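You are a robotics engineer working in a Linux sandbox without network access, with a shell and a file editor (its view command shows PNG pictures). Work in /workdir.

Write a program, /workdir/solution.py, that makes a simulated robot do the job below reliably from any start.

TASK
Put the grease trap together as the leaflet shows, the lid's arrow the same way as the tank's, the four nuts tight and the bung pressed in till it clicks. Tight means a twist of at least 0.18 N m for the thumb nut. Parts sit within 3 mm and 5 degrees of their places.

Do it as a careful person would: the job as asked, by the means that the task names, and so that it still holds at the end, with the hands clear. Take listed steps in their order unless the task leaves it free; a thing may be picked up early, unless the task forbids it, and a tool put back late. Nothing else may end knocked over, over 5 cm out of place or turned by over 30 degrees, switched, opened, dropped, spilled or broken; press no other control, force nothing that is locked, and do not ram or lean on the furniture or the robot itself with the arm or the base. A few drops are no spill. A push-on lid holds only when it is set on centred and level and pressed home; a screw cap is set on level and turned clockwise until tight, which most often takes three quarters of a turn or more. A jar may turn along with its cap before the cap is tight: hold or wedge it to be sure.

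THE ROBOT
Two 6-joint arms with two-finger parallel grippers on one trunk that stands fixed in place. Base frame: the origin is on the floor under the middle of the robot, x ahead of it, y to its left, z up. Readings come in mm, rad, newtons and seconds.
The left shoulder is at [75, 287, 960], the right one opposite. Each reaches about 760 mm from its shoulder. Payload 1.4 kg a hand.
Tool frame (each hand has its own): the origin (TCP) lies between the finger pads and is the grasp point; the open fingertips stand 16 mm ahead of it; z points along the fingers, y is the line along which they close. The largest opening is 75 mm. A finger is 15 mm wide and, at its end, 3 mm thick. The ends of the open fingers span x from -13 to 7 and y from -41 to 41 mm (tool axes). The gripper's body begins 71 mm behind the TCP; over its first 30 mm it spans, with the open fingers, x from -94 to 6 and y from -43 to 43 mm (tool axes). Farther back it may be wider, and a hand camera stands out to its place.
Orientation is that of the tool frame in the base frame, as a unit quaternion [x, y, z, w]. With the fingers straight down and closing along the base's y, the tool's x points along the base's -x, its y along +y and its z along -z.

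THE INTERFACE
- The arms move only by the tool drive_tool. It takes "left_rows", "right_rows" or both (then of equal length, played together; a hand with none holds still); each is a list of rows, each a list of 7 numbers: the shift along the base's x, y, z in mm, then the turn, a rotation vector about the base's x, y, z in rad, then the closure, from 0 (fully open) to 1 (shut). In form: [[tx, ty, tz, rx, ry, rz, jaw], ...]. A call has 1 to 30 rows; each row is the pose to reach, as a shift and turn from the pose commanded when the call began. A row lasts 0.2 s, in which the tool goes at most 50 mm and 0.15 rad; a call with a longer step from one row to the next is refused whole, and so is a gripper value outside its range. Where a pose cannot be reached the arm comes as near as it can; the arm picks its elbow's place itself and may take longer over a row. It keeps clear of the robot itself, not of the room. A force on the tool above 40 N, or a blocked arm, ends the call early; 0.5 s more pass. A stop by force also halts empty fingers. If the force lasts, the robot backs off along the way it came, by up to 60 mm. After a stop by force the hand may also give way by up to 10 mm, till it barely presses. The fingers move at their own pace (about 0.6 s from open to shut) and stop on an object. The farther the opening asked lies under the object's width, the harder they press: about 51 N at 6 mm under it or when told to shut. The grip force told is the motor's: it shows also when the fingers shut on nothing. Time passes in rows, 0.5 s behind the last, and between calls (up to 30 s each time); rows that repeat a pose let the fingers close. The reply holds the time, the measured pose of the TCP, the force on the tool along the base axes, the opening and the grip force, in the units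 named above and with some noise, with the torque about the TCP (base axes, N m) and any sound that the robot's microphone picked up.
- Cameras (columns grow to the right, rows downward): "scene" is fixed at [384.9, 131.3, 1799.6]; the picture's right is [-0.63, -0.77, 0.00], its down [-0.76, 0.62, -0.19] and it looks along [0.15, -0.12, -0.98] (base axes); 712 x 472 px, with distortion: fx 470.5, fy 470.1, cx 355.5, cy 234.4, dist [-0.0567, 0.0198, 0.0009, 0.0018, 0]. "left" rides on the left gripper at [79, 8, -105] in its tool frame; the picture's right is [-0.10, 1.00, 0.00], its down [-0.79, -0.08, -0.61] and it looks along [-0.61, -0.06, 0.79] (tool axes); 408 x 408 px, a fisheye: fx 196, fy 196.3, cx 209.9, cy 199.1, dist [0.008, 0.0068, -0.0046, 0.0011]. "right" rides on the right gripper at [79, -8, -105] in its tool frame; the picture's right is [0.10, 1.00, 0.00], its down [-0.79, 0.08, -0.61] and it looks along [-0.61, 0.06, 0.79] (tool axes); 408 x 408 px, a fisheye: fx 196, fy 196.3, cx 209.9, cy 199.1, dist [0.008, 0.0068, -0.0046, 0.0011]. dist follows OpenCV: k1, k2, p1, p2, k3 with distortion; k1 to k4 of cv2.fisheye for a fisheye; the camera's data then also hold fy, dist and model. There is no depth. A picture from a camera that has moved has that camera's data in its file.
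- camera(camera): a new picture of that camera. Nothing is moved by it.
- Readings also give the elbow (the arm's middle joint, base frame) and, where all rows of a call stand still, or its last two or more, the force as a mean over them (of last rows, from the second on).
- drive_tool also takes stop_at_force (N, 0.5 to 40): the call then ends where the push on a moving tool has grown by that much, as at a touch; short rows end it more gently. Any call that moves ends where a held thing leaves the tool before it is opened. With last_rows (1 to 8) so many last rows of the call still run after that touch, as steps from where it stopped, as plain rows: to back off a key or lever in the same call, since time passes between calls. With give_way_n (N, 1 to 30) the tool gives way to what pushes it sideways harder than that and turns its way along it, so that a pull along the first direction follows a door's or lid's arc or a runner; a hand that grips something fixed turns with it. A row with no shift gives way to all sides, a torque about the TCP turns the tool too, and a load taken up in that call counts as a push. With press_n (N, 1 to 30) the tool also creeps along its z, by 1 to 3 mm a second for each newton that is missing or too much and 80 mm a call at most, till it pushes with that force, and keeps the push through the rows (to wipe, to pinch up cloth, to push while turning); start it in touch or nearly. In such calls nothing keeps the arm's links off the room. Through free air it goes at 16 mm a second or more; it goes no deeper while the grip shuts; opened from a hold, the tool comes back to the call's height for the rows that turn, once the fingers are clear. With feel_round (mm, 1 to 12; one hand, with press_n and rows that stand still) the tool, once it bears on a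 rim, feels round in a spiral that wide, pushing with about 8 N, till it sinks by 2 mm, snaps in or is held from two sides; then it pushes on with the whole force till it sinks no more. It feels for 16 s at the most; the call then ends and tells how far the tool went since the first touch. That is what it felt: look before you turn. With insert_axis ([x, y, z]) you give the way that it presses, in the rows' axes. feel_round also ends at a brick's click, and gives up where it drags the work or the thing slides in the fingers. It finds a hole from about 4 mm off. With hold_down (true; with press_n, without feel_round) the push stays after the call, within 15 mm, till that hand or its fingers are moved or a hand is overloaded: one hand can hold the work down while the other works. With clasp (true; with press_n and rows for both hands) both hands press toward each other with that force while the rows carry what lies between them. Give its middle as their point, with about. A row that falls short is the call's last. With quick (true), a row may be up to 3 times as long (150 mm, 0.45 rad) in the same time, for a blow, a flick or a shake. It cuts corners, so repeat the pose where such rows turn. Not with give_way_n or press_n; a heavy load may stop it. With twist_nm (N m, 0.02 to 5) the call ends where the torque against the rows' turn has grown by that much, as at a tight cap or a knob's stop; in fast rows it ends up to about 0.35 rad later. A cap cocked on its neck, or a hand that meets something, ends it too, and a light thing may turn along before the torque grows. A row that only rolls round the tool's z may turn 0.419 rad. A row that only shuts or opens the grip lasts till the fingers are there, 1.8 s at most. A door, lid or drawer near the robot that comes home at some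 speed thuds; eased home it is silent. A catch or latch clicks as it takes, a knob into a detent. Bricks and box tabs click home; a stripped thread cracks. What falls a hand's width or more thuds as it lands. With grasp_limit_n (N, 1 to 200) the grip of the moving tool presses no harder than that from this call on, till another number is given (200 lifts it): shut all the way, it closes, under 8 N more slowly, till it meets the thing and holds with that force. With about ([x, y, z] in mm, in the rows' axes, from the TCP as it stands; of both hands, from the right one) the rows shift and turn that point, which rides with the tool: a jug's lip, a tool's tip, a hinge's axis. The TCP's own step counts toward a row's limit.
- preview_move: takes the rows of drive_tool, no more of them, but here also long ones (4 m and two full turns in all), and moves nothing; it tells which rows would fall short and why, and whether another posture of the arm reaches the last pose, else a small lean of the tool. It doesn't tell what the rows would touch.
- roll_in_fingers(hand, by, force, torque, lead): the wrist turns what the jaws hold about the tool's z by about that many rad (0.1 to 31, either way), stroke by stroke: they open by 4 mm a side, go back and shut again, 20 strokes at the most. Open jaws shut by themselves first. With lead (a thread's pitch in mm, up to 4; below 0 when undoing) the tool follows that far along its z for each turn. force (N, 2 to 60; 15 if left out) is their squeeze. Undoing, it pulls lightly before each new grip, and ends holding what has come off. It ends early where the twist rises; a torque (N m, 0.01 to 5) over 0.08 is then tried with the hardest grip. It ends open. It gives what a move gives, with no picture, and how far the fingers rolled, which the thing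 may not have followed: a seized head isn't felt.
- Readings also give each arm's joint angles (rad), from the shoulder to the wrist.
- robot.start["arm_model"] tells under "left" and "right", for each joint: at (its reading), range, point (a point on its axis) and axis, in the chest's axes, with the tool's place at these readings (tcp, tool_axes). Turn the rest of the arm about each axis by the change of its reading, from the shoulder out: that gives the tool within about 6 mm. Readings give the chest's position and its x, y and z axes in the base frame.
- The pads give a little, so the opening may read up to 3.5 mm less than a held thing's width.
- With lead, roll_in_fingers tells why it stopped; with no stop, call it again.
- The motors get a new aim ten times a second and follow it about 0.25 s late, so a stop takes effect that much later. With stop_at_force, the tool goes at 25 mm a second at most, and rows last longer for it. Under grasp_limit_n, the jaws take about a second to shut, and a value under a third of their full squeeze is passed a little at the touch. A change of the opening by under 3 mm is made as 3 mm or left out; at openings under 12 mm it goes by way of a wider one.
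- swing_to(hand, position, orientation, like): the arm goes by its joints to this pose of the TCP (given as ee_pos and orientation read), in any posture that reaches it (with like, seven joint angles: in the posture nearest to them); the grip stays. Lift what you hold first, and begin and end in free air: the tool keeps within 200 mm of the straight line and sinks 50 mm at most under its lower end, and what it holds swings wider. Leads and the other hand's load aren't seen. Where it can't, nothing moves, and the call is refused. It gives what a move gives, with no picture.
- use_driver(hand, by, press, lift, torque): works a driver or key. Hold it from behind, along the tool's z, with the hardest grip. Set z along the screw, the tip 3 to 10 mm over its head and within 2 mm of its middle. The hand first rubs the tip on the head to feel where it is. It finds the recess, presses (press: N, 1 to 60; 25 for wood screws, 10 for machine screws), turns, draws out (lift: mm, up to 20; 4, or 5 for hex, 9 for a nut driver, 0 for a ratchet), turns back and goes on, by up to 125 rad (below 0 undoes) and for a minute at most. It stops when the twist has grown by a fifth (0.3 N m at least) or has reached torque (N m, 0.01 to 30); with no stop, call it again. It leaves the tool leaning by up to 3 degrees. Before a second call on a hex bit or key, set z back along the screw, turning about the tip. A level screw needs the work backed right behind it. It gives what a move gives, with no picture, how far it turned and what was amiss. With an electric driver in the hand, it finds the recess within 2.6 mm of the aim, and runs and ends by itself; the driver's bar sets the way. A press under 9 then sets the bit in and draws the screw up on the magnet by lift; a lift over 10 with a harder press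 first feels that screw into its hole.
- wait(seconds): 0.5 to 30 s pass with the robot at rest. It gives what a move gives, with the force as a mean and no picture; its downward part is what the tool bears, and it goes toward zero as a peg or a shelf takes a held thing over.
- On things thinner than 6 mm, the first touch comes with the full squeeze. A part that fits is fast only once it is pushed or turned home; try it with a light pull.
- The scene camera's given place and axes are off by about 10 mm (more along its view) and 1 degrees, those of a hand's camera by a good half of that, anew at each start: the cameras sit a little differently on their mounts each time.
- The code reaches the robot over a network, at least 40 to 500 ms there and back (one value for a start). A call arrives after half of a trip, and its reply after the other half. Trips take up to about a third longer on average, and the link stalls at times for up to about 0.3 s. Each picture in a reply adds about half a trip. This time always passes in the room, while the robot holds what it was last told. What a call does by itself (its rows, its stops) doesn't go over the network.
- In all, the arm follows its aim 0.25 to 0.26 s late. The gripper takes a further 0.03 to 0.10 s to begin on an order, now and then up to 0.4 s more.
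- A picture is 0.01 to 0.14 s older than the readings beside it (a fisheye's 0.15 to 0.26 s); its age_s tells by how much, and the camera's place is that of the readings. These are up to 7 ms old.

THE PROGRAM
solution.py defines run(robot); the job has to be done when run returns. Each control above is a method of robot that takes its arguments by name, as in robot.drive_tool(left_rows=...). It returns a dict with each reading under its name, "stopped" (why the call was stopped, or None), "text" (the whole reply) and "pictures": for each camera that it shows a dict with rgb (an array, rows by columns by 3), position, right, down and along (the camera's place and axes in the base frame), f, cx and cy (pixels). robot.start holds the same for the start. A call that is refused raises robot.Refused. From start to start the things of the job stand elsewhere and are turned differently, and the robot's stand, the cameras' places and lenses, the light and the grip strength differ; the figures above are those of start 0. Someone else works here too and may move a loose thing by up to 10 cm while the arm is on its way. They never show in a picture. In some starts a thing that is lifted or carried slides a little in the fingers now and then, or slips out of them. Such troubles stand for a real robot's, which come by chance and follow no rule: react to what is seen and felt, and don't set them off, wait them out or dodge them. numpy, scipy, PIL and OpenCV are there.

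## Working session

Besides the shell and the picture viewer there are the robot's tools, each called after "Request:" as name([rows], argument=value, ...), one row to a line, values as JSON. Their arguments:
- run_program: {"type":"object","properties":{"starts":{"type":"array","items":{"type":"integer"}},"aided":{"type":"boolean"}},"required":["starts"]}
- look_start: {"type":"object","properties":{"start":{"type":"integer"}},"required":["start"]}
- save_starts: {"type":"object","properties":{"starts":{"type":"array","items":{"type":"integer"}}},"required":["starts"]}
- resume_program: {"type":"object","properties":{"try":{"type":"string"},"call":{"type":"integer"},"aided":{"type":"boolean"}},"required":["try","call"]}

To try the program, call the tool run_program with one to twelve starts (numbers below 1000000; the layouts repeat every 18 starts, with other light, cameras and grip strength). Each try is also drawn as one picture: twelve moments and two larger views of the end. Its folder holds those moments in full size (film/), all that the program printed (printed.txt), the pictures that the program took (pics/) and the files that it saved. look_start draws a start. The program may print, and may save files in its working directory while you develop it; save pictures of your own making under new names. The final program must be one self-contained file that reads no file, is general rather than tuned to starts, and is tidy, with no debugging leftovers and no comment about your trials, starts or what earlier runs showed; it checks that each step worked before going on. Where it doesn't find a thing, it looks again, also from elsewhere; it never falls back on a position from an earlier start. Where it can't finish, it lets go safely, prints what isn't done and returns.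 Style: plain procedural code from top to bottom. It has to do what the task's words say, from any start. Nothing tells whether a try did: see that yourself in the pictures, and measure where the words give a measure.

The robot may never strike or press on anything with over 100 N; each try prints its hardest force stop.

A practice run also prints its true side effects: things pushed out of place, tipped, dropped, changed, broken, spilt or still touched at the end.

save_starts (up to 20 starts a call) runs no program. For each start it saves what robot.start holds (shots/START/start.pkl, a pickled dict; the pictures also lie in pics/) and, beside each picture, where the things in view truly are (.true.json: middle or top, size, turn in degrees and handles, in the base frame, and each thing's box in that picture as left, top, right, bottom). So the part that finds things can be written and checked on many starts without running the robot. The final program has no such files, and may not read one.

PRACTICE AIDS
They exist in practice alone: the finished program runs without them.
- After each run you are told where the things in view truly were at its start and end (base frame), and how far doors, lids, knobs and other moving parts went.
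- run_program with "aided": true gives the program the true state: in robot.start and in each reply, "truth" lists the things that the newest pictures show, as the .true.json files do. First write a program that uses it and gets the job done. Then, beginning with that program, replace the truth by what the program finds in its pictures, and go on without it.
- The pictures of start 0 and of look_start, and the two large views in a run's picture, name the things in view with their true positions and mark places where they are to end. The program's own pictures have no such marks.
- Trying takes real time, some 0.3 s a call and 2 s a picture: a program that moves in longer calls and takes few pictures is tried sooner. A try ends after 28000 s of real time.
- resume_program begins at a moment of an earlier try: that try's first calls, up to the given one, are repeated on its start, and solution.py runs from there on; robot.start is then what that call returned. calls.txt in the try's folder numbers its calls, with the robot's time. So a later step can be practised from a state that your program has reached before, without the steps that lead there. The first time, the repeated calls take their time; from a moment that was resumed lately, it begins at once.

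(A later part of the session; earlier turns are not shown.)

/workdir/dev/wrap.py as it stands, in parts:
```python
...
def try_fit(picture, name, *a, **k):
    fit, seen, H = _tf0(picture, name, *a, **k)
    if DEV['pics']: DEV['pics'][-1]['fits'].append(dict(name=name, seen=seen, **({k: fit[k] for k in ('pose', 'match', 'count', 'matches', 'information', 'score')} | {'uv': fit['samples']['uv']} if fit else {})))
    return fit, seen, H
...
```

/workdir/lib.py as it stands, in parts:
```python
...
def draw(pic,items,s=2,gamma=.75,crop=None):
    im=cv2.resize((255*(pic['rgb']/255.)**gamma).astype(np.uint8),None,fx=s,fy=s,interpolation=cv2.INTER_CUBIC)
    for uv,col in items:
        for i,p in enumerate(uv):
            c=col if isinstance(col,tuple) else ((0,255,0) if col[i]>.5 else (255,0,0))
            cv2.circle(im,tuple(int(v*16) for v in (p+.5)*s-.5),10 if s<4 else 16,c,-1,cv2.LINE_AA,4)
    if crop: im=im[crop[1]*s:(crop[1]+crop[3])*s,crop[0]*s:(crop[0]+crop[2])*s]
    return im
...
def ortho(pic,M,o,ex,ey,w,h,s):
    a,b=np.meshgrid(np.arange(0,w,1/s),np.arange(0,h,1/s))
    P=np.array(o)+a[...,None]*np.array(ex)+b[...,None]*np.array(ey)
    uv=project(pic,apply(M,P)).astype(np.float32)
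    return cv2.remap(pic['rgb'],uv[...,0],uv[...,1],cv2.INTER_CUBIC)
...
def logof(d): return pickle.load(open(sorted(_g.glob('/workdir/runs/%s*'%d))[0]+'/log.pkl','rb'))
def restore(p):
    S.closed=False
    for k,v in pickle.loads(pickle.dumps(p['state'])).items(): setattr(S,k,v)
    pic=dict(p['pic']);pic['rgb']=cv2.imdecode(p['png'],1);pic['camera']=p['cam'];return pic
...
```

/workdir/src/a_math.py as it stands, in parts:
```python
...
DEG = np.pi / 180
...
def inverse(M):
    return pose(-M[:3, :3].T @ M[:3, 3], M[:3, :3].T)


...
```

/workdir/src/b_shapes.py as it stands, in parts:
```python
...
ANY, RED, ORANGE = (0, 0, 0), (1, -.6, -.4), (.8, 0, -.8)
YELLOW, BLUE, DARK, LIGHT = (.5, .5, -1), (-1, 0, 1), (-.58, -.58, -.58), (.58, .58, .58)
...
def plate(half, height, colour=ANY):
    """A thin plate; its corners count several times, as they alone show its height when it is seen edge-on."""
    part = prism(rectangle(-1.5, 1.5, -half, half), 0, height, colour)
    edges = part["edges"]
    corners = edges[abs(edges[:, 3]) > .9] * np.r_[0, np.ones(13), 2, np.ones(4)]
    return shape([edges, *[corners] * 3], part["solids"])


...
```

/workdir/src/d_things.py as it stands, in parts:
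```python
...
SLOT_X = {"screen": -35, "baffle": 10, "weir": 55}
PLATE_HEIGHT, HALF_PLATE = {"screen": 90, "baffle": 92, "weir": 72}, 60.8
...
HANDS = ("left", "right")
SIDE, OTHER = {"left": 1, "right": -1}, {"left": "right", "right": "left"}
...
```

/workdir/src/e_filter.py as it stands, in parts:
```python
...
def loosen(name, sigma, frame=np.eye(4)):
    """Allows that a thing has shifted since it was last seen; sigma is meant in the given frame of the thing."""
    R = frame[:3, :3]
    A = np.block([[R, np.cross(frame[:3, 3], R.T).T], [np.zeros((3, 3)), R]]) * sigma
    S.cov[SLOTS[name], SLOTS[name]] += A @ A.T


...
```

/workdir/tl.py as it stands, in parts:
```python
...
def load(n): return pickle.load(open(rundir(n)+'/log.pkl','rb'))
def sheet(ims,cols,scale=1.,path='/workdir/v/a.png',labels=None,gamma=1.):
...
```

```bash
cd /workdir && cat src/b_shapes.py && cat show.py && cat dev/full.py | head -90
```

```text
# ---------------------------------------------------------------- shapes
# A shape has edge samples, to be found in pictures, and convex solids, which hide and obstruct.
# Sample columns: point, tangent, normals of both faces, widths of both faces, length, kind, colour.

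SHARP, SMOOTH, PRINTED = 0, 1, 2
ANY, RED, ORANGE = (0, 0, 0), (1, -.6, -.4), (.8, 0, -.8)
YELLOW, BLUE, DARK, LIGHT = (.5, .5, -1), (-1, 0, 1), (-.58, -.58, -.58), (.58, .58, .58)


def edge(a, b, n1, n2, w1, w2, kind, colour):
    length = np.linalg.norm(b - a)
    count = int(length / 2.03) + 1
    points = a + np.outer((np.arange(count) + .5) / count, b - a)
    rest = np.r_[(b - a) / length, n1, n2, w1, w2, length / count, kind, colour]
    return np.hstack([points, np.tile(rest, (count, 1))])


def rectangle(x0, x1, y0, y1, radius=0):
    corners = []
    for k, (x, y) in enumerate([(x1 - radius, y1 - radius), (x0 + radius, y1 - radius),
                                (x0 + radius, y0 + radius), (x1 - radius, y0 + radius)]):
        for a in (k + np.linspace(0, 1, 6 if radius else 1)) * np.pi / 2:
            corners.append((x + radius * np.cos(a), y + radius * np.sin(a)))
    return np.array(corners)


def circle(radius, x=0, y=0, sides=28):
    a = np.arange(sides) * 2 * np.pi / sides
    return np.c_[x + radius * np.cos(a), y + radius * np.sin(a)]


def outline_edges(outline, z0, z1, colour=ANY, top=True, bottom=True, upright=True, rim=99):
    """Edges of an upright prism; a clockwise outline is a hole, and z0 == z1 is a printed mark."""
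    ring = np.c_[outline, np.zeros(len(outline))]
    along = np.roll(ring, -1, 0) - ring
    size = np.linalg.norm(along, axis=1)
    out = np.cross(unit(along), UP)
    rim = min(rim, np.ptp(outline, axis=0).min())
    parts = []
    for k, a in enumerate(ring):
        b = a + along[k]
        if top:
            kind = PRINTED if z0 == z1 else SHARP
            parts.append(edge(a + z1 * UP, b + z1 * UP, UP, out[k], rim, z1 - z0, kind, colour))
        if bottom and z1 > z0:
            parts.append(edge(a + z0 * UP, b + z0 * UP, -UP, out[k], rim, z1 - z0, SHARP, colour))
        if upright and z1 > z0:
            kind = SMOOTH if out[k] @ out[k - 1] > .8 else SHARP
            parts.append(edge(a + z0 * UP, a + z1 * UP, out[k - 1], out[k], size[k - 1], size[k], kind, colour))
    return np.vstack(parts)


def hull(points):
    planes = ConvexHull(points).equations
    return planes[np.unique(planes.round(4), axis=0, return_index=True)[1]]


def block(outline, z0, z1):
    return hull([(x, y, z) for x, y in outline for z in (z0, z1)])


def shape(edges=(), solids=()):
    return {"edges": np.vstack([np.zeros((0, 19)), *edges]), "solids": list(solids)}


def prism(outline, z0, z1, colour=ANY, **which):
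    return shape([outline_edges(outline, z0, z1, colour, **which)],
                 [block(outline[::2] if len(outline) > 20 else outline, z0, z1)])


def mark(outline, z, colour=ANY):
    return shape([outline_edges(outline, z, z, colour)])


def rim(outline, z0, z1, width=99):
    return shape([outline_edges(outline[::-1], z0, z1, bottom=False, upright=False, rim=width)])


def walls(x0, y0, x1, y1, z0, z1):
    """Four solids that leave the middle, 2 * x0 by 2 * y0, free."""
    return shape(solids=[block(rectangle(*r), z0, z1) for r in
                         [(x0, x1, -y1, y1), (-x1, -x0, -y1, y1), (-x1, x1, y0, y1), (-x1, x1, -y1, -y0)]])


def plate(half, height, colour=ANY):
    """A thin plate; its corners count several times, as they alone show its height when it is seen edge-on."""
    part = prism(rectangle(-1.5, 1.5, -half, half), 0, height, colour)
    edges = part["edges"]
    corners = edges[abs(edges[:, 3]) > .9] * np.r_[0, np.ones(13), 2, np.ones(4)]
    return shape([edges, *[corners] * 3], part["solids"])


def placed(M, part):
    edges, R = part["edges"].copy(), M[:3, :3]
    edges[:, :12] = (edges[:, :12].reshape(-1, 3) @ R.T).reshape(-1, 12)
    edges[:, :3] += M[:3, 3]
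    return shape([edges], [planes @ inverse(M) for planes in part["solids"]])


def joined(*parts):
    return shape([p["edges"] for p in parts], [s for p in parts for s in p["solids"]])

"""show.py run n1 n2 ... [crop=x,y,w,h] [s=2] [raw=1]"""
from lib import *
import sys
L=logof(sys.argv[1]);ns=[int(a) for a in sys.argv[2:] if '=' not in a];o=dict(a.split('=') for a in sys.argv[2:] if '=' in a)
crop=eval(o['crop']) if 'crop' in o else None;s=int(o.get('s',1 if crop is None else 3));ims=[];lab=[]
for p in L['pics']:
    if p['n'] in ns or not ns:
        pic=restore(p);ims.append(draw(pic,[] if 'raw' in o else [(f['uv'],f['matches']) for f in p['fits'] if 'uv' in f],s,crop=crop));lab.append(p['n'])
sheet(ims,int(o.get('cols',min(len(ims),max(1,1700//ims[0].shape[1])))),labels=lab)
DEV['troubles']=7
```

```bash
cd /workdir && export OMP_NUM_THREADS=1 OPENBLAS_NUM_THREADS=1 && cat build.py && ls dev && cat > s70.py <<'E'
from lib import *
import os,sys,lib
# collect the face-on pictures of carried plates
out=[]
for d in sorted(_d for _d in os.listdir('runs') if _d[:3] in sys.argv[1:]):
    L=logof(d)
    seen={}
    for p in L['pics']:
        st=p['state']
        for name in SLOT_X:
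            par=st['parent'].get(name)
            if par in HANDS and p['cam']==OTHER[par]:
                seen.setdefault(name,[]).append(p)
    for name,ps in seen.items():
        out.append((d,name,ps))
    print(d,{k:[p['n'] for p in v] for k,v in seen.items()})
pickle.dump(out,open('s70.pkl','wb'))
E
python3 s70.py 074; python3 - <<'E'
import pickle
o=pickle.load(open('/workdir/s70.pkl','rb'))
p=o[0][2][0]; print(p.keys(), p['state'].keys())
E
```

```text
"""build.py final | build.py dev/x.py [run call]"""
import sys,glob,base64,zlib
src=''.join(open(f).read() for f in sorted(glob.glob('/workdir/src/[a-z]_*.py')))
if sys.argv[1]=='final':
    src=''.join(l for l in src.splitlines(True) if not l.rstrip().endswith('#dev'))
else:
    src+=open('/workdir/dev/wrap.py').read()+open(sys.argv[1]).read()
    if len(sys.argv)>2:
        d=sorted(glob.glob('/workdir/runs/%s*'%sys.argv[2]))[0];print(d)
        src+='\nRESUME=(%d,%r)\n'%(int(sys.argv[3]),base64.b64encode(zlib.compress(open(d+'/ck_%s.pkl'%sys.argv[3],'rb').read())).decode())
    src+='\nrun=_dev_run(run)\n'
open('/workdir/solution.py','w').write(src);compile(src,'s','exec')
b1.py
common.py
full.py
held.py
l1.py
l2.py
leaf.py
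n1.py
n2.py
n3.py
n4.py
n5.py
n6.py
p1.py
regrip.py
retight.py
stop.py
t1.py
wrap.py
x1.py
x2.py
x3.py
x4.py
074_start195 {'screen': [25, 27], 'baffle': [69, 71], 'weir': [113, 115]}
074_start196 {'screen': [27, 29, 53, 55, 77, 79], 'baffle': [129, 131], 'weir': [169, 171]}
074_start197 {'screen': [26, 28], 'baffle': [71, 73], 'weir': [117, 119]}
074_start198 {'screen': [58, 60], 'baffle': [107, 109], 'weir': [145, 147]}
074_start199 {'screen': [22, 24], 'baffle': [67, 69], 'weir': [110, 112]}
074_start200 {'screen': [22, 24], 'baffle': [68, 70], 'weir': [116, 118]}
074_start201 {'screen': [19, 21], 'baffle': [61, 63], 'weir': [108, 110]}
074_start202 {'screen': [27, 29], 'baffle': [71, 73], 'weir': [126, 128]}
074_start203 {'screen': [56, 58], 'baffle': [93, 95], 'weir': [128, 130]}
074_start204 {'screen': [72, 74], 'baffle': [111, 113], 'weir': [150, 152]}
074_start205 {'screen': [25, 27, 29], 'baffle': [73, 75], 'weir': [110, 112]}
074_start206 {'screen': [43, 45, 82, 84, 105, 107, 143, 145, 172, 174, 195, 197]}
dict_keys(['n', 'cam', 'pic', 'png', 'state', 'truth', 'fits', 'note']) dict_keys(['x', 'cov', 'q', 'lag', 'opening', 'aim', 'read', 'mount', 'parent', 'finger_looks', 'working', 'oriented', 'first_axes', 'blocked', 'jaws', 'closed', 'jaw', 'base', 'step', 'setbacks', 'table', 'done', 'errand', 'grip'])
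```

```bash
cd /workdir && export OMP_NUM_THREADS=1 OPENBLAS_NUM_THREADS=1 && cat dev/wrap.py | head -120; cat > s71.py <<'E'
from lib import *
import os,sys,lib
o=pickle.load(open('s70.pkl','rb'))
ims=[];lab=[]
for d,name,ps in o:
    if d[-3:] in ('196','204'):
        p=ps[1];pic=restore(p)
        fit=try_fit(pic,name)[0]
        uv=fit['samples']['uv'];c=uv.mean(0).astype(int)
        ims.append(draw(pic,[(uv,fit['matches'])],3,crop=(max(c[0]-95,0),max(c[1]-80,0),190,160)));lab.append(d+name+' %.2f'%fit['match'])
sheet(ims,3,labels=lab)
E
python3 s71.py
```

```text
# ================================================================ development harness (not in the final program)
import pickle as _pk, time as _time, copy as _copy, traceback as _tb, base64 as _b64, zlib as _zl
np.set_printoptions(precision=1, suppress=True, linewidth=220)
DEV = dict(n=0, truth=None, pics=[], calls=[], t0=_time.time())
def _state(): return _copy.deepcopy({k: v for k, v in vars(S).items() if not k.startswith('__') and k not in ('robot', 'picture', 'reply')})
class _Proxy:
    def __init__(s, r): s.r = r; s.start = r.start; s.Refused = r.Refused
    def __getattr__(s, name):
        f = getattr(s.r, name)
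        def call(**k):
            out = f(**k); DEV['n'] += 1
            if out.get('truth') and name == 'camera': DEV['truth'] = out['truth']
            if name == 'camera':
                DEV['pics'].append(dict(n=DEV['n'], cam=k['camera'], pic={a: b for a, b in out['pictures'][k['camera']].items() if a != 'rgb'}, png=cv2.imencode('.png', out['pictures'][k['camera']]['rgb'])[1], state=_state(), truth=out.get('truth'), fits=[], note=DEV.get('note')))
            else:
                DEV['calls'].append(dict(n=DEV['n'], name=name, k=k, out={a: b for a, b in out.items() if a not in ('pictures', 'truth')}, note=DEV.get('note')))
                for l in out['text'].split('\n'):
                    if not any(l.startswith(p) for p in ('stops so far', 'time_s', 'left_', 'right_', 'chest', 'left joints allow', 'right joints allow')) and l.strip(): log('!!', l[:260])
            return out
        return call
_lines = []
def log(*a):
    s = '[%d] ' % DEV['n'] + ' '.join(('%.2f' % x) if isinstance(x, float) else str(x) for x in a); _lines.append(s)
    open('dev.txt', 'a').write(s + '\n')
_tf0 = try_fit
def try_fit(picture, name, *a, **k):
    fit, seen, H = _tf0(picture, name, *a, **k)
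    if DEV['pics']: DEV['pics'][-1]['fits'].append(dict(name=name, seen=seen, **({k: fit[k] for k in ('pose', 'match', 'count', 'matches', 'information', 'score')} | {'uv': fit['samples']['uv']} if fit else {})))
    return fit, seen, H
_see0 = see
def see(picture, name, *a, **k):
    before = inverse(camera_at(picture['camera'])) @ where(name)
    r = _see0(picture, name, *a, **k)
    f = DEV['pics'][-1]['fits'][-1] if DEV['pics'] and DEV['pics'][-1]['fits'] else {}
    log('  see', picture['camera'], name, r, *((f['count'], float(f['match'])) if 'count' in f else ()), between(before, inverse(camera_at(picture['camera'])) @ where(name)) * [1, 1, 1, 57.3, 57.3, 57.3])
    return r
_TN = dict(tank='tank', screen='screen', baffle='baffle', weir='weir', strainer='strainer', pipe='pipe', lid='lid', bung='bung', nut='nut')
_HH = dict(tank=66, screen=45, baffle=46, weir=36, strainer=46, pipe=40, lid=16, bung=12.5, nut=9)
def truth_of(name):
    key = name.split()[0]; c = [t for t in DEV['truth'] or [] if key in t['name'] and 'leaflet' not in t['name']]
    if not c: return None
    p = apply(where(name), (0, 0, _HH[key]))
    return min(c, key=lambda t: np.linalg.norm(np.array(t['centre']) - p))
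def tell(name):
    """truth and belief, both in the tank's frame"""
    t, k = truth_of(name), truth_of('tank') or DEV.get('tank')
    if t is None or k is None: return log('  truth', name, 'not shown')
    DEV['tank'] = k; W = pose(k['centre'][:2] + [752], rot_z(k['yaw'] * DEG)); M = inverse(where('tank')) @ where(name)
    log('  truth', name, apply(inverse(W), t['centre']) - (0, 0, _HH[name.split()[0]]), 'yaw', t['yaw'] - k['yaw'], 'tilt', t['tilt'], '| belief', apply(M, (0, 0, _HH[name.split()[0]])) - (0, 0, _HH[name.split()[0]]), 'yaw %.1f tilt %.1f' % (heading(M[:3, 0]) / DEG, np.arccos(min(M[2, 2], 1)) / DEG))
def checkpoint(label):
    DEV['note'] = label; log('== ' + label, 't=%.0f real=%.0f' % (S.reply['time_s'], _time.time() - DEV['t0']))
    _pk.dump(_state(), open('ck_%d.pkl' % DEV['n'], 'wb'))
RESUME = None
def resumed(robot):
    if RESUME is None: return False
    for k, v in _pk.loads(_zl.decompress(_b64.b64decode(RESUME[1]))).items(): setattr(S, k, v)
    S.robot = robot; DEV['n'] = RESUME[0]; take_reply(robot.wait(seconds=.5)); return True
def _dev_run(main):
    def run(robot):
        robot = _Proxy(robot); DEV['truth'] = robot.start.get('truth')
        try: main(robot)
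        except BaseException as e:
            log('EXC', _tb.format_exc()[-1500:]); print('EXC', repr(e))
        log('end real=%.0f' % (_time.time() - DEV['t0']))
        _pk.dump(dict(pics=DEV['pics'], calls=DEV['calls']), open('log.pkl', 'wb'))
    return run
def rd(hand): 
    r=S.reply;return 'F',np.array(r[hand+'_contact_force']),'T',np.array(r[hand+'_wrist_torque'])*100,'open',r[hand+'_opening'],'grip',r[hand+'_finger_force'],'lag',trailing(hand)*1e3
def rel(name,to='tank'):
    M=inverse(where(to))@where(name);return M[:3,3],'tilt',np.arctan2(M[:2,2],M[2,2])/DEG
_att0=attempt
def attempt(what,*a):
    S.step=what; r=_att0(what,*a)
    if DEV.get('stop')==what: raise SystemExit
    return r
_ck0=checkpoint
def checkpoint(label):
    S.done=label.startswith('done '); _ck0(label)
    DEV['nt']=DEV.get('nt',0)+label.startswith('trouble')
    if DEV.get('stop')==label or DEV['nt']>=DEV.get('troubles',99): raise SystemExit
def resumed_at(robot,steps):
    if not resumed(robot): return 0
    return [s[0] for s in steps].index(S.step)+S.done
_begin0=begin
def begin(robot): return _begin0(robot) if RESUME is None else None
_res0=resumed
def resumed(robot):
    r=_res0(robot)
    if r and not hasattr(S,'closed'):
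        S.closed=S.parent['lid']=='tank' and S.step!='lid'
        if S.closed: put('lid','tank',where('tank')@GOAL['lid'],np.zeros(6))
    if r and not hasattr(S,'jaws'):
        S.jaws=dict(JAWS); S.first_axes={k:where('board')[:3,:3] for k in S.drawn_from}
    return r
def trace(name):
    hand=S.parent[name]; c=apply(inverse(where('tank')@GOAL[name])@where(name),[(0,-60.8,0),(0,60.8,0)])+(0,0,18)
    log('  trace',c.ravel(),*rd(hand)[:2])
    if DEV.get('trace'): S.robot.camera(camera=hand); tell(name)
```

View /workdir/v/a.png

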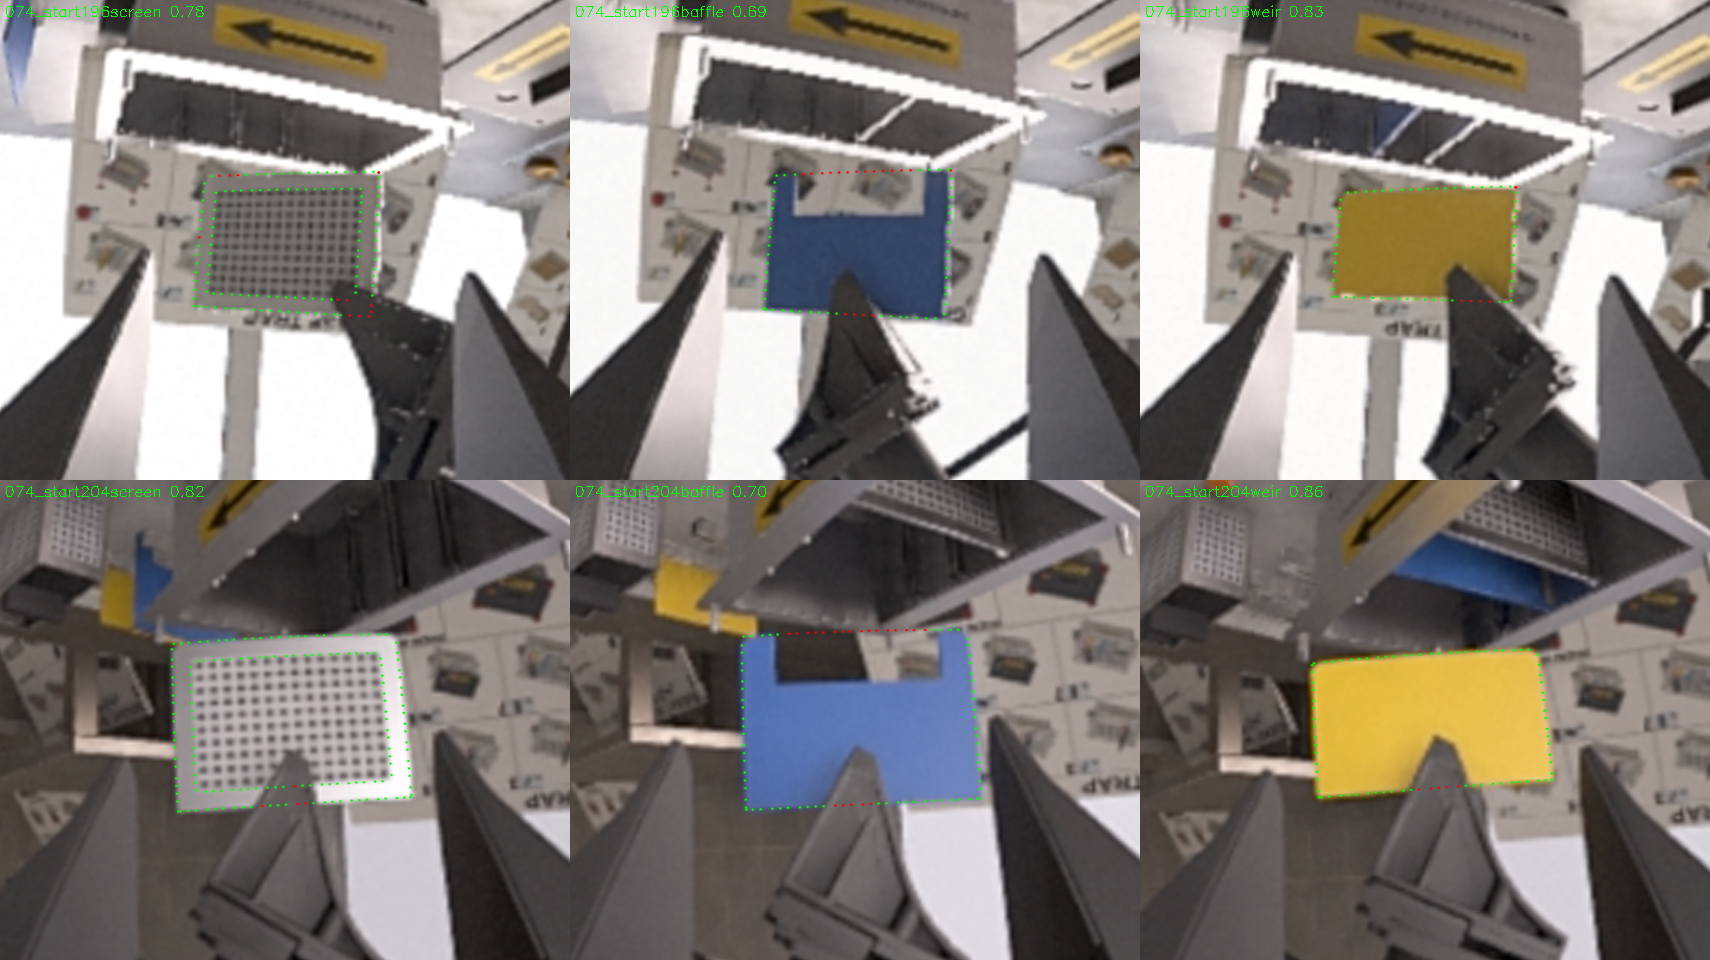

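```bash
cd /workdir && export OMP_NUM_THREADS=1 OPENBLAS_NUM_THREADS=1 && cat > s72.py <<'E'
from lib import *
import os,sys,lib
o=pickle.load(open('s70.pkl','rb'))
ims=[];lab=[]
for want in ('screen','baffle'):
  acc=[]
  for d,name,ps in o:
    if name==want and d[-3:] not in ('206','196'):
        p=ps[1];pic=restore(p)
        part=plate(HALF_PLATE,PLATE_HEIGHT[name],BLUE if name=='baffle' else ANY)
        loosen(name,(.3,1,1,.5*DEG,.3*DEG,.3*DEG))
        fit=try_fit(pic,name,part)[0]
        M=fit['pose']; side=np.sign(inverse(M)[0,3])
        im=ortho(pic,M,(1.5*side,-70,100),(0,1,0),(0,0,-1),140,110,5).astype(float)
        acc.append(im/im[200:350,200:500].mean()*110)
  A=np.clip(np.mean(acc,0),0,255).astype(np.uint8)
  g=A.astype(float).mean(2) if want=='screen' else A[...,2].astype(float)-A[...,0]
  if want=='screen':
    from scipy.signal import find_peaks
    py=-g[250:450].mean(0); pz=-g[:,120:250].mean(1)
    print('y',(find_peaks(py,prominence=3)[0]/5-70).round(1)); print('z',(100-find_peaks(pz,prominence=3)[0]/5).round(1))
  else:
    py=np.abs(np.gradient(g[420:480].mean(0))); pz=np.abs(np.gradient(g[:,250:450].mean(1)));pz2=np.abs(np.gradient(g[:,70:110].mean(1)))
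    from scipy.signal import find_peaks
    print('y',(find_peaks(py,prominence=1.5)[0]/5-70).round(1)); print('z',(100-find_peaks(pz,prominence=1.5)[0]/5).round(1),(100-find_peaks(pz2,prominence=1.5)[0]/5).round(1))
  ims.append(A);lab.append(want)
sheet(ims,2,labels=lab)
E
python3 s72.py
```

```text
y [-58.6 -47.2 -40.  -32.8 -25.4 -18.4 -11.2  -3.8   3.2  10.6  17.8  24.8  32.2  39.2  46.6]
z [94.8 76.6 69.6 62.8 55.8 48.8 41.8 34.8 27.8 20.6 13.6  2.6]
y [-60.8 -43.4  40.8  43.6  60.8]
z [27.6] [92.4  0.  -7.2]
```

View /workdir/v/a.png

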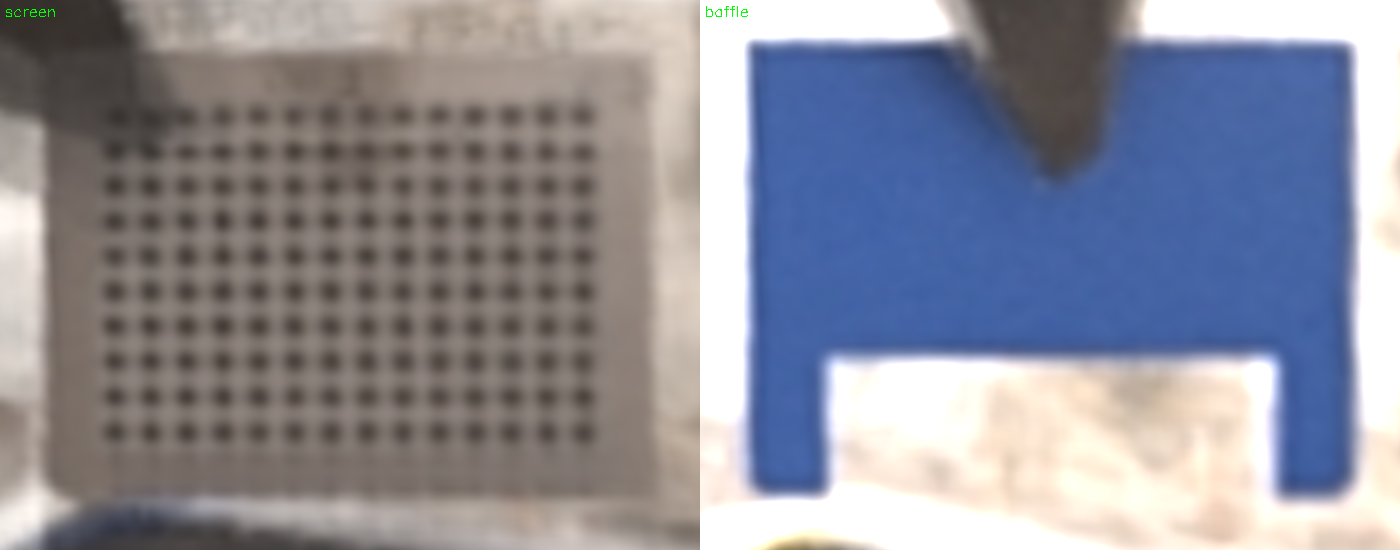

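```bash
cd /workdir && export OMP_NUM_THREADS=1 OPENBLAS_NUM_THREADS=1 && sed -n 140,215p src/d_things.py && cat src/i_steps.py | sed -n 1,140p
```

```text
    return np.array([-s * bearing, lift, bend + ELBOW_KINK, pitch + np.pi - lift - bend - ELBOW_KINK,
                     np.pi / 2 - s * np.arcsin(np.clip(M[1, 2], -1, 1)), s * np.arctan2(M[1, 0], M[1, 1])]), stretch


def own_weight_torque(hand, q):
    tool, points, axes = arm_chain(hand, q)
    middles = np.vstack([points[0], (points[1:4] + points[2:5]) / 2, points[5], apply(tool, (-44, 0, -90))])
    weights = np.array([0, 14.4, 9.8, 4.6, 3.9, 7.8]) / 1000
    levers = np.triu(np.ones((6, 6))) * weights @ middles - points * np.cumsum(weights[::-1])[::-1, None]
    return (np.cross(levers, -UP) * axes).sum(1)


def tool_axes(bearing, tilt):
    """Fingers tilted from straight down toward the bearing, closing level, with the camera behind."""
    return rot_z(bearing) @ rot_y(-tilt) @ FLIP


def finger_outline(opening):
    """The fingers' edges as the hand's camera sees them."""
    edges, front = [], np.array([1., 0, 0])
    for s in (1, -1):
        out = np.array([0, s, 0.])
        outer = np.c_[np.full(7, FINGER_FRONT), s * (opening / 2 + FINGER[:, 1]), FINGER[:, 0]]
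        far = np.c_[FINGER[:, 3], s * (opening / 2 + FINGER[:, 4]), FINGER[:, 2]]
        tip = np.array([FINGER_FRONT, far[0, 1], far[0, 2]])
        edges += [edge(a, b, front, out, 9, 9, PRINTED, ANY) for a, b in zip([tip, *outer], outer)]
        edges += [edge(a, b, -out, -front, 9, 9, PRINTED, ANY) for a, b in zip([tip, *far[:-2]], far)]
    return shape(edges)


def gripper_solids(opening):
    """What hides things from the hand's own camera, a little grown."""
    solids = [block(rectangle(-100, 11, -50, 50), -200, -62), block(rectangle(-100, 11, -62, 62), -75, -56)]
    sections = [(17, 4.5, -4), (-13, 9.5, -32), (-56, 27, -72)]
    for s in (1, -1):
        for pair in zip(sections, sections[1:]):
            solids.append(hull([(x, s * (opening / 2 + y), z) for z, thick, far in pair
                                for x in (far, 9) for y in (-1, thick)]))
    return solids


def arm_solids(hand, q):
    """What an arm hides from the scene camera, well grown."""
    tool, points, _ = arm_chain(hand, q)
    spine = [*points[1:5], apply(tool, (-20, 0, -40)), apply(tool, (70, 0, -120))]
    cube = 55 * (2 * np.array(list(np.ndindex(2, 2, 2))) - 1)
    return [hull(np.vstack([a + cube, b + cube])) for a, b in zip(spine, spine[1:])]


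def spread_points(corners, step):
    """Points about `step` apart on all lines between the given corners."""
    corners = np.array(corners, float)
    return np.vstack([np.linspace(a, b, int(np.linalg.norm(b - a) / step) + 2)
                      for k, a in enumerate(corners) for b in corners[:k]])


def finger_points():
    points = []
    for z in np.r_[16:-47:-3.5, -53:-72:-9]:
        far = np.interp(-z, np.r_[-FINGER[:4, 2], 46], np.r_[FINGER[:4, 3], -92])
        thick = np.interp(-z, -FINGER[:, 0], FINGER[:, 1])
        points += [(x, y, z) for x in np.linspace(far, FINGER_FRONT, 5 + int(-far / 30)) for y in (0, thick)]
    return np.array(points)


def body_points():
    """Points on the gripper's body, its motors, the camera and the camera's rod."""
    ring = circle(1, sides=10)
    camera = [(x, y, z) for x, z in circle(16, 90, -127, 4) for y in (-20, -7, 7, 20)]
    return np.vstack([spread_points([(x, y, z) for x in (-94, 6) for y in (-43, 43)], 9) for z in (-71, -86, -101)]
                     + [np.c_[ring * r + (-44, 0), np.full(10, z)] for r, z in ((31, -125), (40, -150), (45, -185))]
                     + [camera, np.linspace((-15, 0, -126), (75, 0, -126), 12)])


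FINGER_POINTS, BODY_POINTS = finger_points(), body_points()



# ---------------------------------------------------------------- bringing the far studs within reach

def turn_left_to(axes):
    """The angle by which the tank has yet to turn to have the given axes."""
    return turn_vector(axes @ where("tank")[:3, :3].T)[2]


def swing_tank(k, turn):
    """Pinches near stud k and slides that end of the tank round the other end, by an angle."""
    point, pivot = np.array([*STUDS[k], STUD_TOP - 4.5]), np.array([-.65 * STUDS[k][0], 0, 0])
    end = where("tank") @ pose(pivot, rot_z(turn)) @ pose(-pivot)
    way = np.sign(turn) * unit(np.cross(UP, point - 2 * pivot))
    options = []
    for hand in HANDS:
        bearing = heading(point - apply(inverse(where("tank")), shoulder(hand)))
        for tilt in range(15, 41, 5):
            grip = pose((*STUDS[k], 0)) @ grip_above(STUD_TOP - 9.5, tilt * DEG, bearing)
            score = min(ease(hand, M @ grip, 30, {}, 30) for M in (where("tank"), end))
            options.append((score - .1 * tilt, hand, grip))
    _, hand, grip = max(options, key=lambda option: option[0])
    close_in(hand, "tank", grip, 30, 22)
    set_jaws(hand, 0, HARDEST)
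    log("stud", *rd(hand))  #dev
    if not 2 < S.opening[hand] < 9:
        raise Trouble("the stud is not in the fingers")
    grip, force = inverse(where("tank")) @ where(hand), 6.5
    for _ in range(30):
        if np.sign(turn) * turn_left_to(end[:3, :3]) < 1.6 * DEG or force > 17 or S.opening[hand] < 2:
            break
        at, push = apply(where("tank"), point), where("tank")[:3, :3] @ way
        tool, before = pose(8 * push) @ where("tank") @ grip, apply(where(hand), PAD)
        drive(hand, pressing(hand, [tool] * 2, force * push, at))
        shift, arm = (apply(where(hand), PAD) - before) * (1, 1, 0), np.cross(UP, at - where("tank")[:3, 3])
        slide = np.linalg.solve(np.eye(3) + np.outer(arm, arm) / 100 ** 2, shift)
        guess = on_ground(where("tank")[:3, 3] + slide, heading(where("tank")[:3, 0]) + arm @ slide / 100 ** 2)
        spread = 1 + .3 * np.linalg.norm(shift)
        put("tank", "board", guess, (spread, spread, .5, .005, .005, spread / 120))
        look(hand, "tank", "board")
        moved = (apply(where("tank"), point) - at) @ push
        force += 1.2 if moved < 2.5 else -1 if moved > 12 else 0
        log("drag", force, shift, moved, turn_left_to(end[:3, :3]) / DEG, *rel("tank", "board"), [truth_of("tank")[k] for k in ("centre", "yaw", "tilt")], *rd(hand))  #dev
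    loosen("tank", (1, 1, 0, 0, 0, .5 * DEG))
    let_go(hand, 30, 30)
    watch(hand, "board")


def draw_near(k):
    """If no hand can work at far stud k, draws that end of the tank toward the robot."""
    for _ in range(3):
        stud = apply(where("tank"), (*STUDS[k], 0))
        far = min(np.linalg.norm((stud - apply(base_error(hand, S.x), shoulder(hand)))[:2]) for hand in HANDS)
        log("far", k, float(far))  #dev
        if far < 606:
            return
        S.first_axes.setdefault(k, where("tank")[:3, :3])
        swing_tank(3 - k, -np.sign(STUDS[k][0]) * ((far - 585) / 230 + DEG))
    raise Trouble("a far stud stays out of reach")


def push_back(k):
    """Slides the end of the tank that was drawn near back to where it stood."""
    for _ in range(3 if S.setbacks < 4 else 0):
        turn = turn_left_to(S.first_axes[k]) if k in S.first_axes else 0
        if abs(turn) < 7 * DEG:
            return
        swing_tank(3 - k, turn)
    print("The tank may not be quite back where it stood.")


# ---------------------------------------------------------------- the steps of the leaflet

def fit_plate(name):
    """Sets the plate's near corner into its slot, then the far one, and slides it down, rocking it if it jams."""
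    def corner_at(y, z, slant):
        return pose((SLOT_X[name], y, z), rot_x(slant * DEG)) @ pose((0, HALF_PLATE, 0))

    goal = GOAL[name]
    styles = [(grip_at((0, y, PLATE_HEIGHT[name] - depth), tilt * DEG, 90 * DEG), .05 * tilt - .15 * y - .4 * depth)
              for tilt in range(16, 77, 4) for y in (0, -15, -30, -42, -50) for depth in (15, 21)]
    hand = take(name, styles, goal, 105)
    near, far = (0, -60, 0), (0, 60, 0)
    show_plate(hand, name)
    if not holds_well(hand, name):
        grip_anew(hand, name)
        raise Trouble(f"the {name} had shifted in the fingers")
    carry(hand, name, corner_at(-55, FLANGE_TOP + 28, 10))
    line_up(hand, name, corner_at(-55, FLANGE_TOP + 6, 10), .8, .012)
    trace(name)  #dev
    guide(hand, name, [corner_at(-56, RIB_TOP, 10)], 4)
    trace(name)  #dev
    jiggle(hand, name, corner_at(-56, RIB_TOP - 2, 10), near, 2, 2, rows=14, push=(0, -1, 0))
    trace(name)  #dev
    guide(hand, name, [corner_at(-60, RIB_TOP - 10, 10), corner_at(-61, RIB_TOP - 10, 4.5)], 4, near, (0, -2, -1))
    trace(name)  #dev
    jiggle(hand, name, corner_at(-61, RIB_TOP - 10, 3), far, 1.5, 2, rows=14, push=(0, -2, 0))
    trace(name)  #dev
    guide(hand, name, [corner_at(-61, RIB_TOP - 14, 0), corner_at(-61, RIB_TOP - 23, 0)], 4)
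    trace(name)  #dev
    watch(hand)
    corners = apply(inverse(where("tank") @ goal) @ where(name), [near, far])
    log("in slot", corners.ravel(), *rd(hand))  #dev
    if abs(corners[:, 0]).max() > 3.3 or corners[:, 2].max() > 80:
        raise Trouble(f"the {name} does not enter its slot")
    short = stop_short(name, tool_for(name, goal), obstacles(name))
    for force in (0, 2, 3, 4):
        middle, drop = where(name) @ pose((0, 0, 25)), short - off(name, goal)[1]
        rocks = force * DEG * np.sin(np.arange(1, 17 if force else 9) * np.pi / 4)
        poses = [raised(middle @ pose(R=rot_x(rock)) @ inverse(middle) @ where(hand), drop * min(k / 8, 1))
                 for k, rock in enumerate(rocks, 1)]
        drive(hand, pressing(hand, poses, -force * UP, middle[:3, 3]))
        watch(hand)
        log("down", short, force, np.array(off(name, goal)), *rd(hand))  #dev
        if off(name, goal)[1] < short + 5:
            break
    if off(name, goal)[1] > short + 22:
        raise Trouble(f"the {name} does not slide down its slot")
    leave_thing(hand, name)
    check_inside(hand, name, goal, (.5, .7, 2 + short / 3, .5 * DEG, .5 * DEG, .4 * DEG))


def leave_strainer(hand, name, level):
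    """Lowers the strainer as far as the hand can go, centres it in its chamber and lets it slide to the floor."""
    short, middle = max(stop_short(name, tool_for(name, GOAL[name]), obstacles(name)), 4), (0, 0, 30)
    guide(hand, name, [raised(GOAL[name], short)], 8)
    for _ in range(5):
        watch(hand, load=False)
        if off(name, GOAL[name])[1] > short + 14:
            raise Trouble("the strainer does not go down into the tank")
        aim = tool_for(name, raised(GOAL[name], short))
        if miss(hand, aim, apply(local_pose(name), middle))[0] < level:
            break
        settle(hand, aim, .7 * level, 2, .012, apply(local_pose(name), middle), 2)
    log(short, *rd(hand))  #dev
    set_jaws(hand, S.jaws[name][2])
    leave_thing(hand, name)
    check_inside(hand, name, GOAL[name], (2.2, 2.2, 1.5, .5 * DEG, .5 * DEG, 1 * DEG), level=8)
    put(name, "tank", where("tank") @ GOAL[name], (2.2, 2.2, .2, .1 * DEG, .1 * DEG, 1 * DEG))
    if not see(S.picture, name):
```

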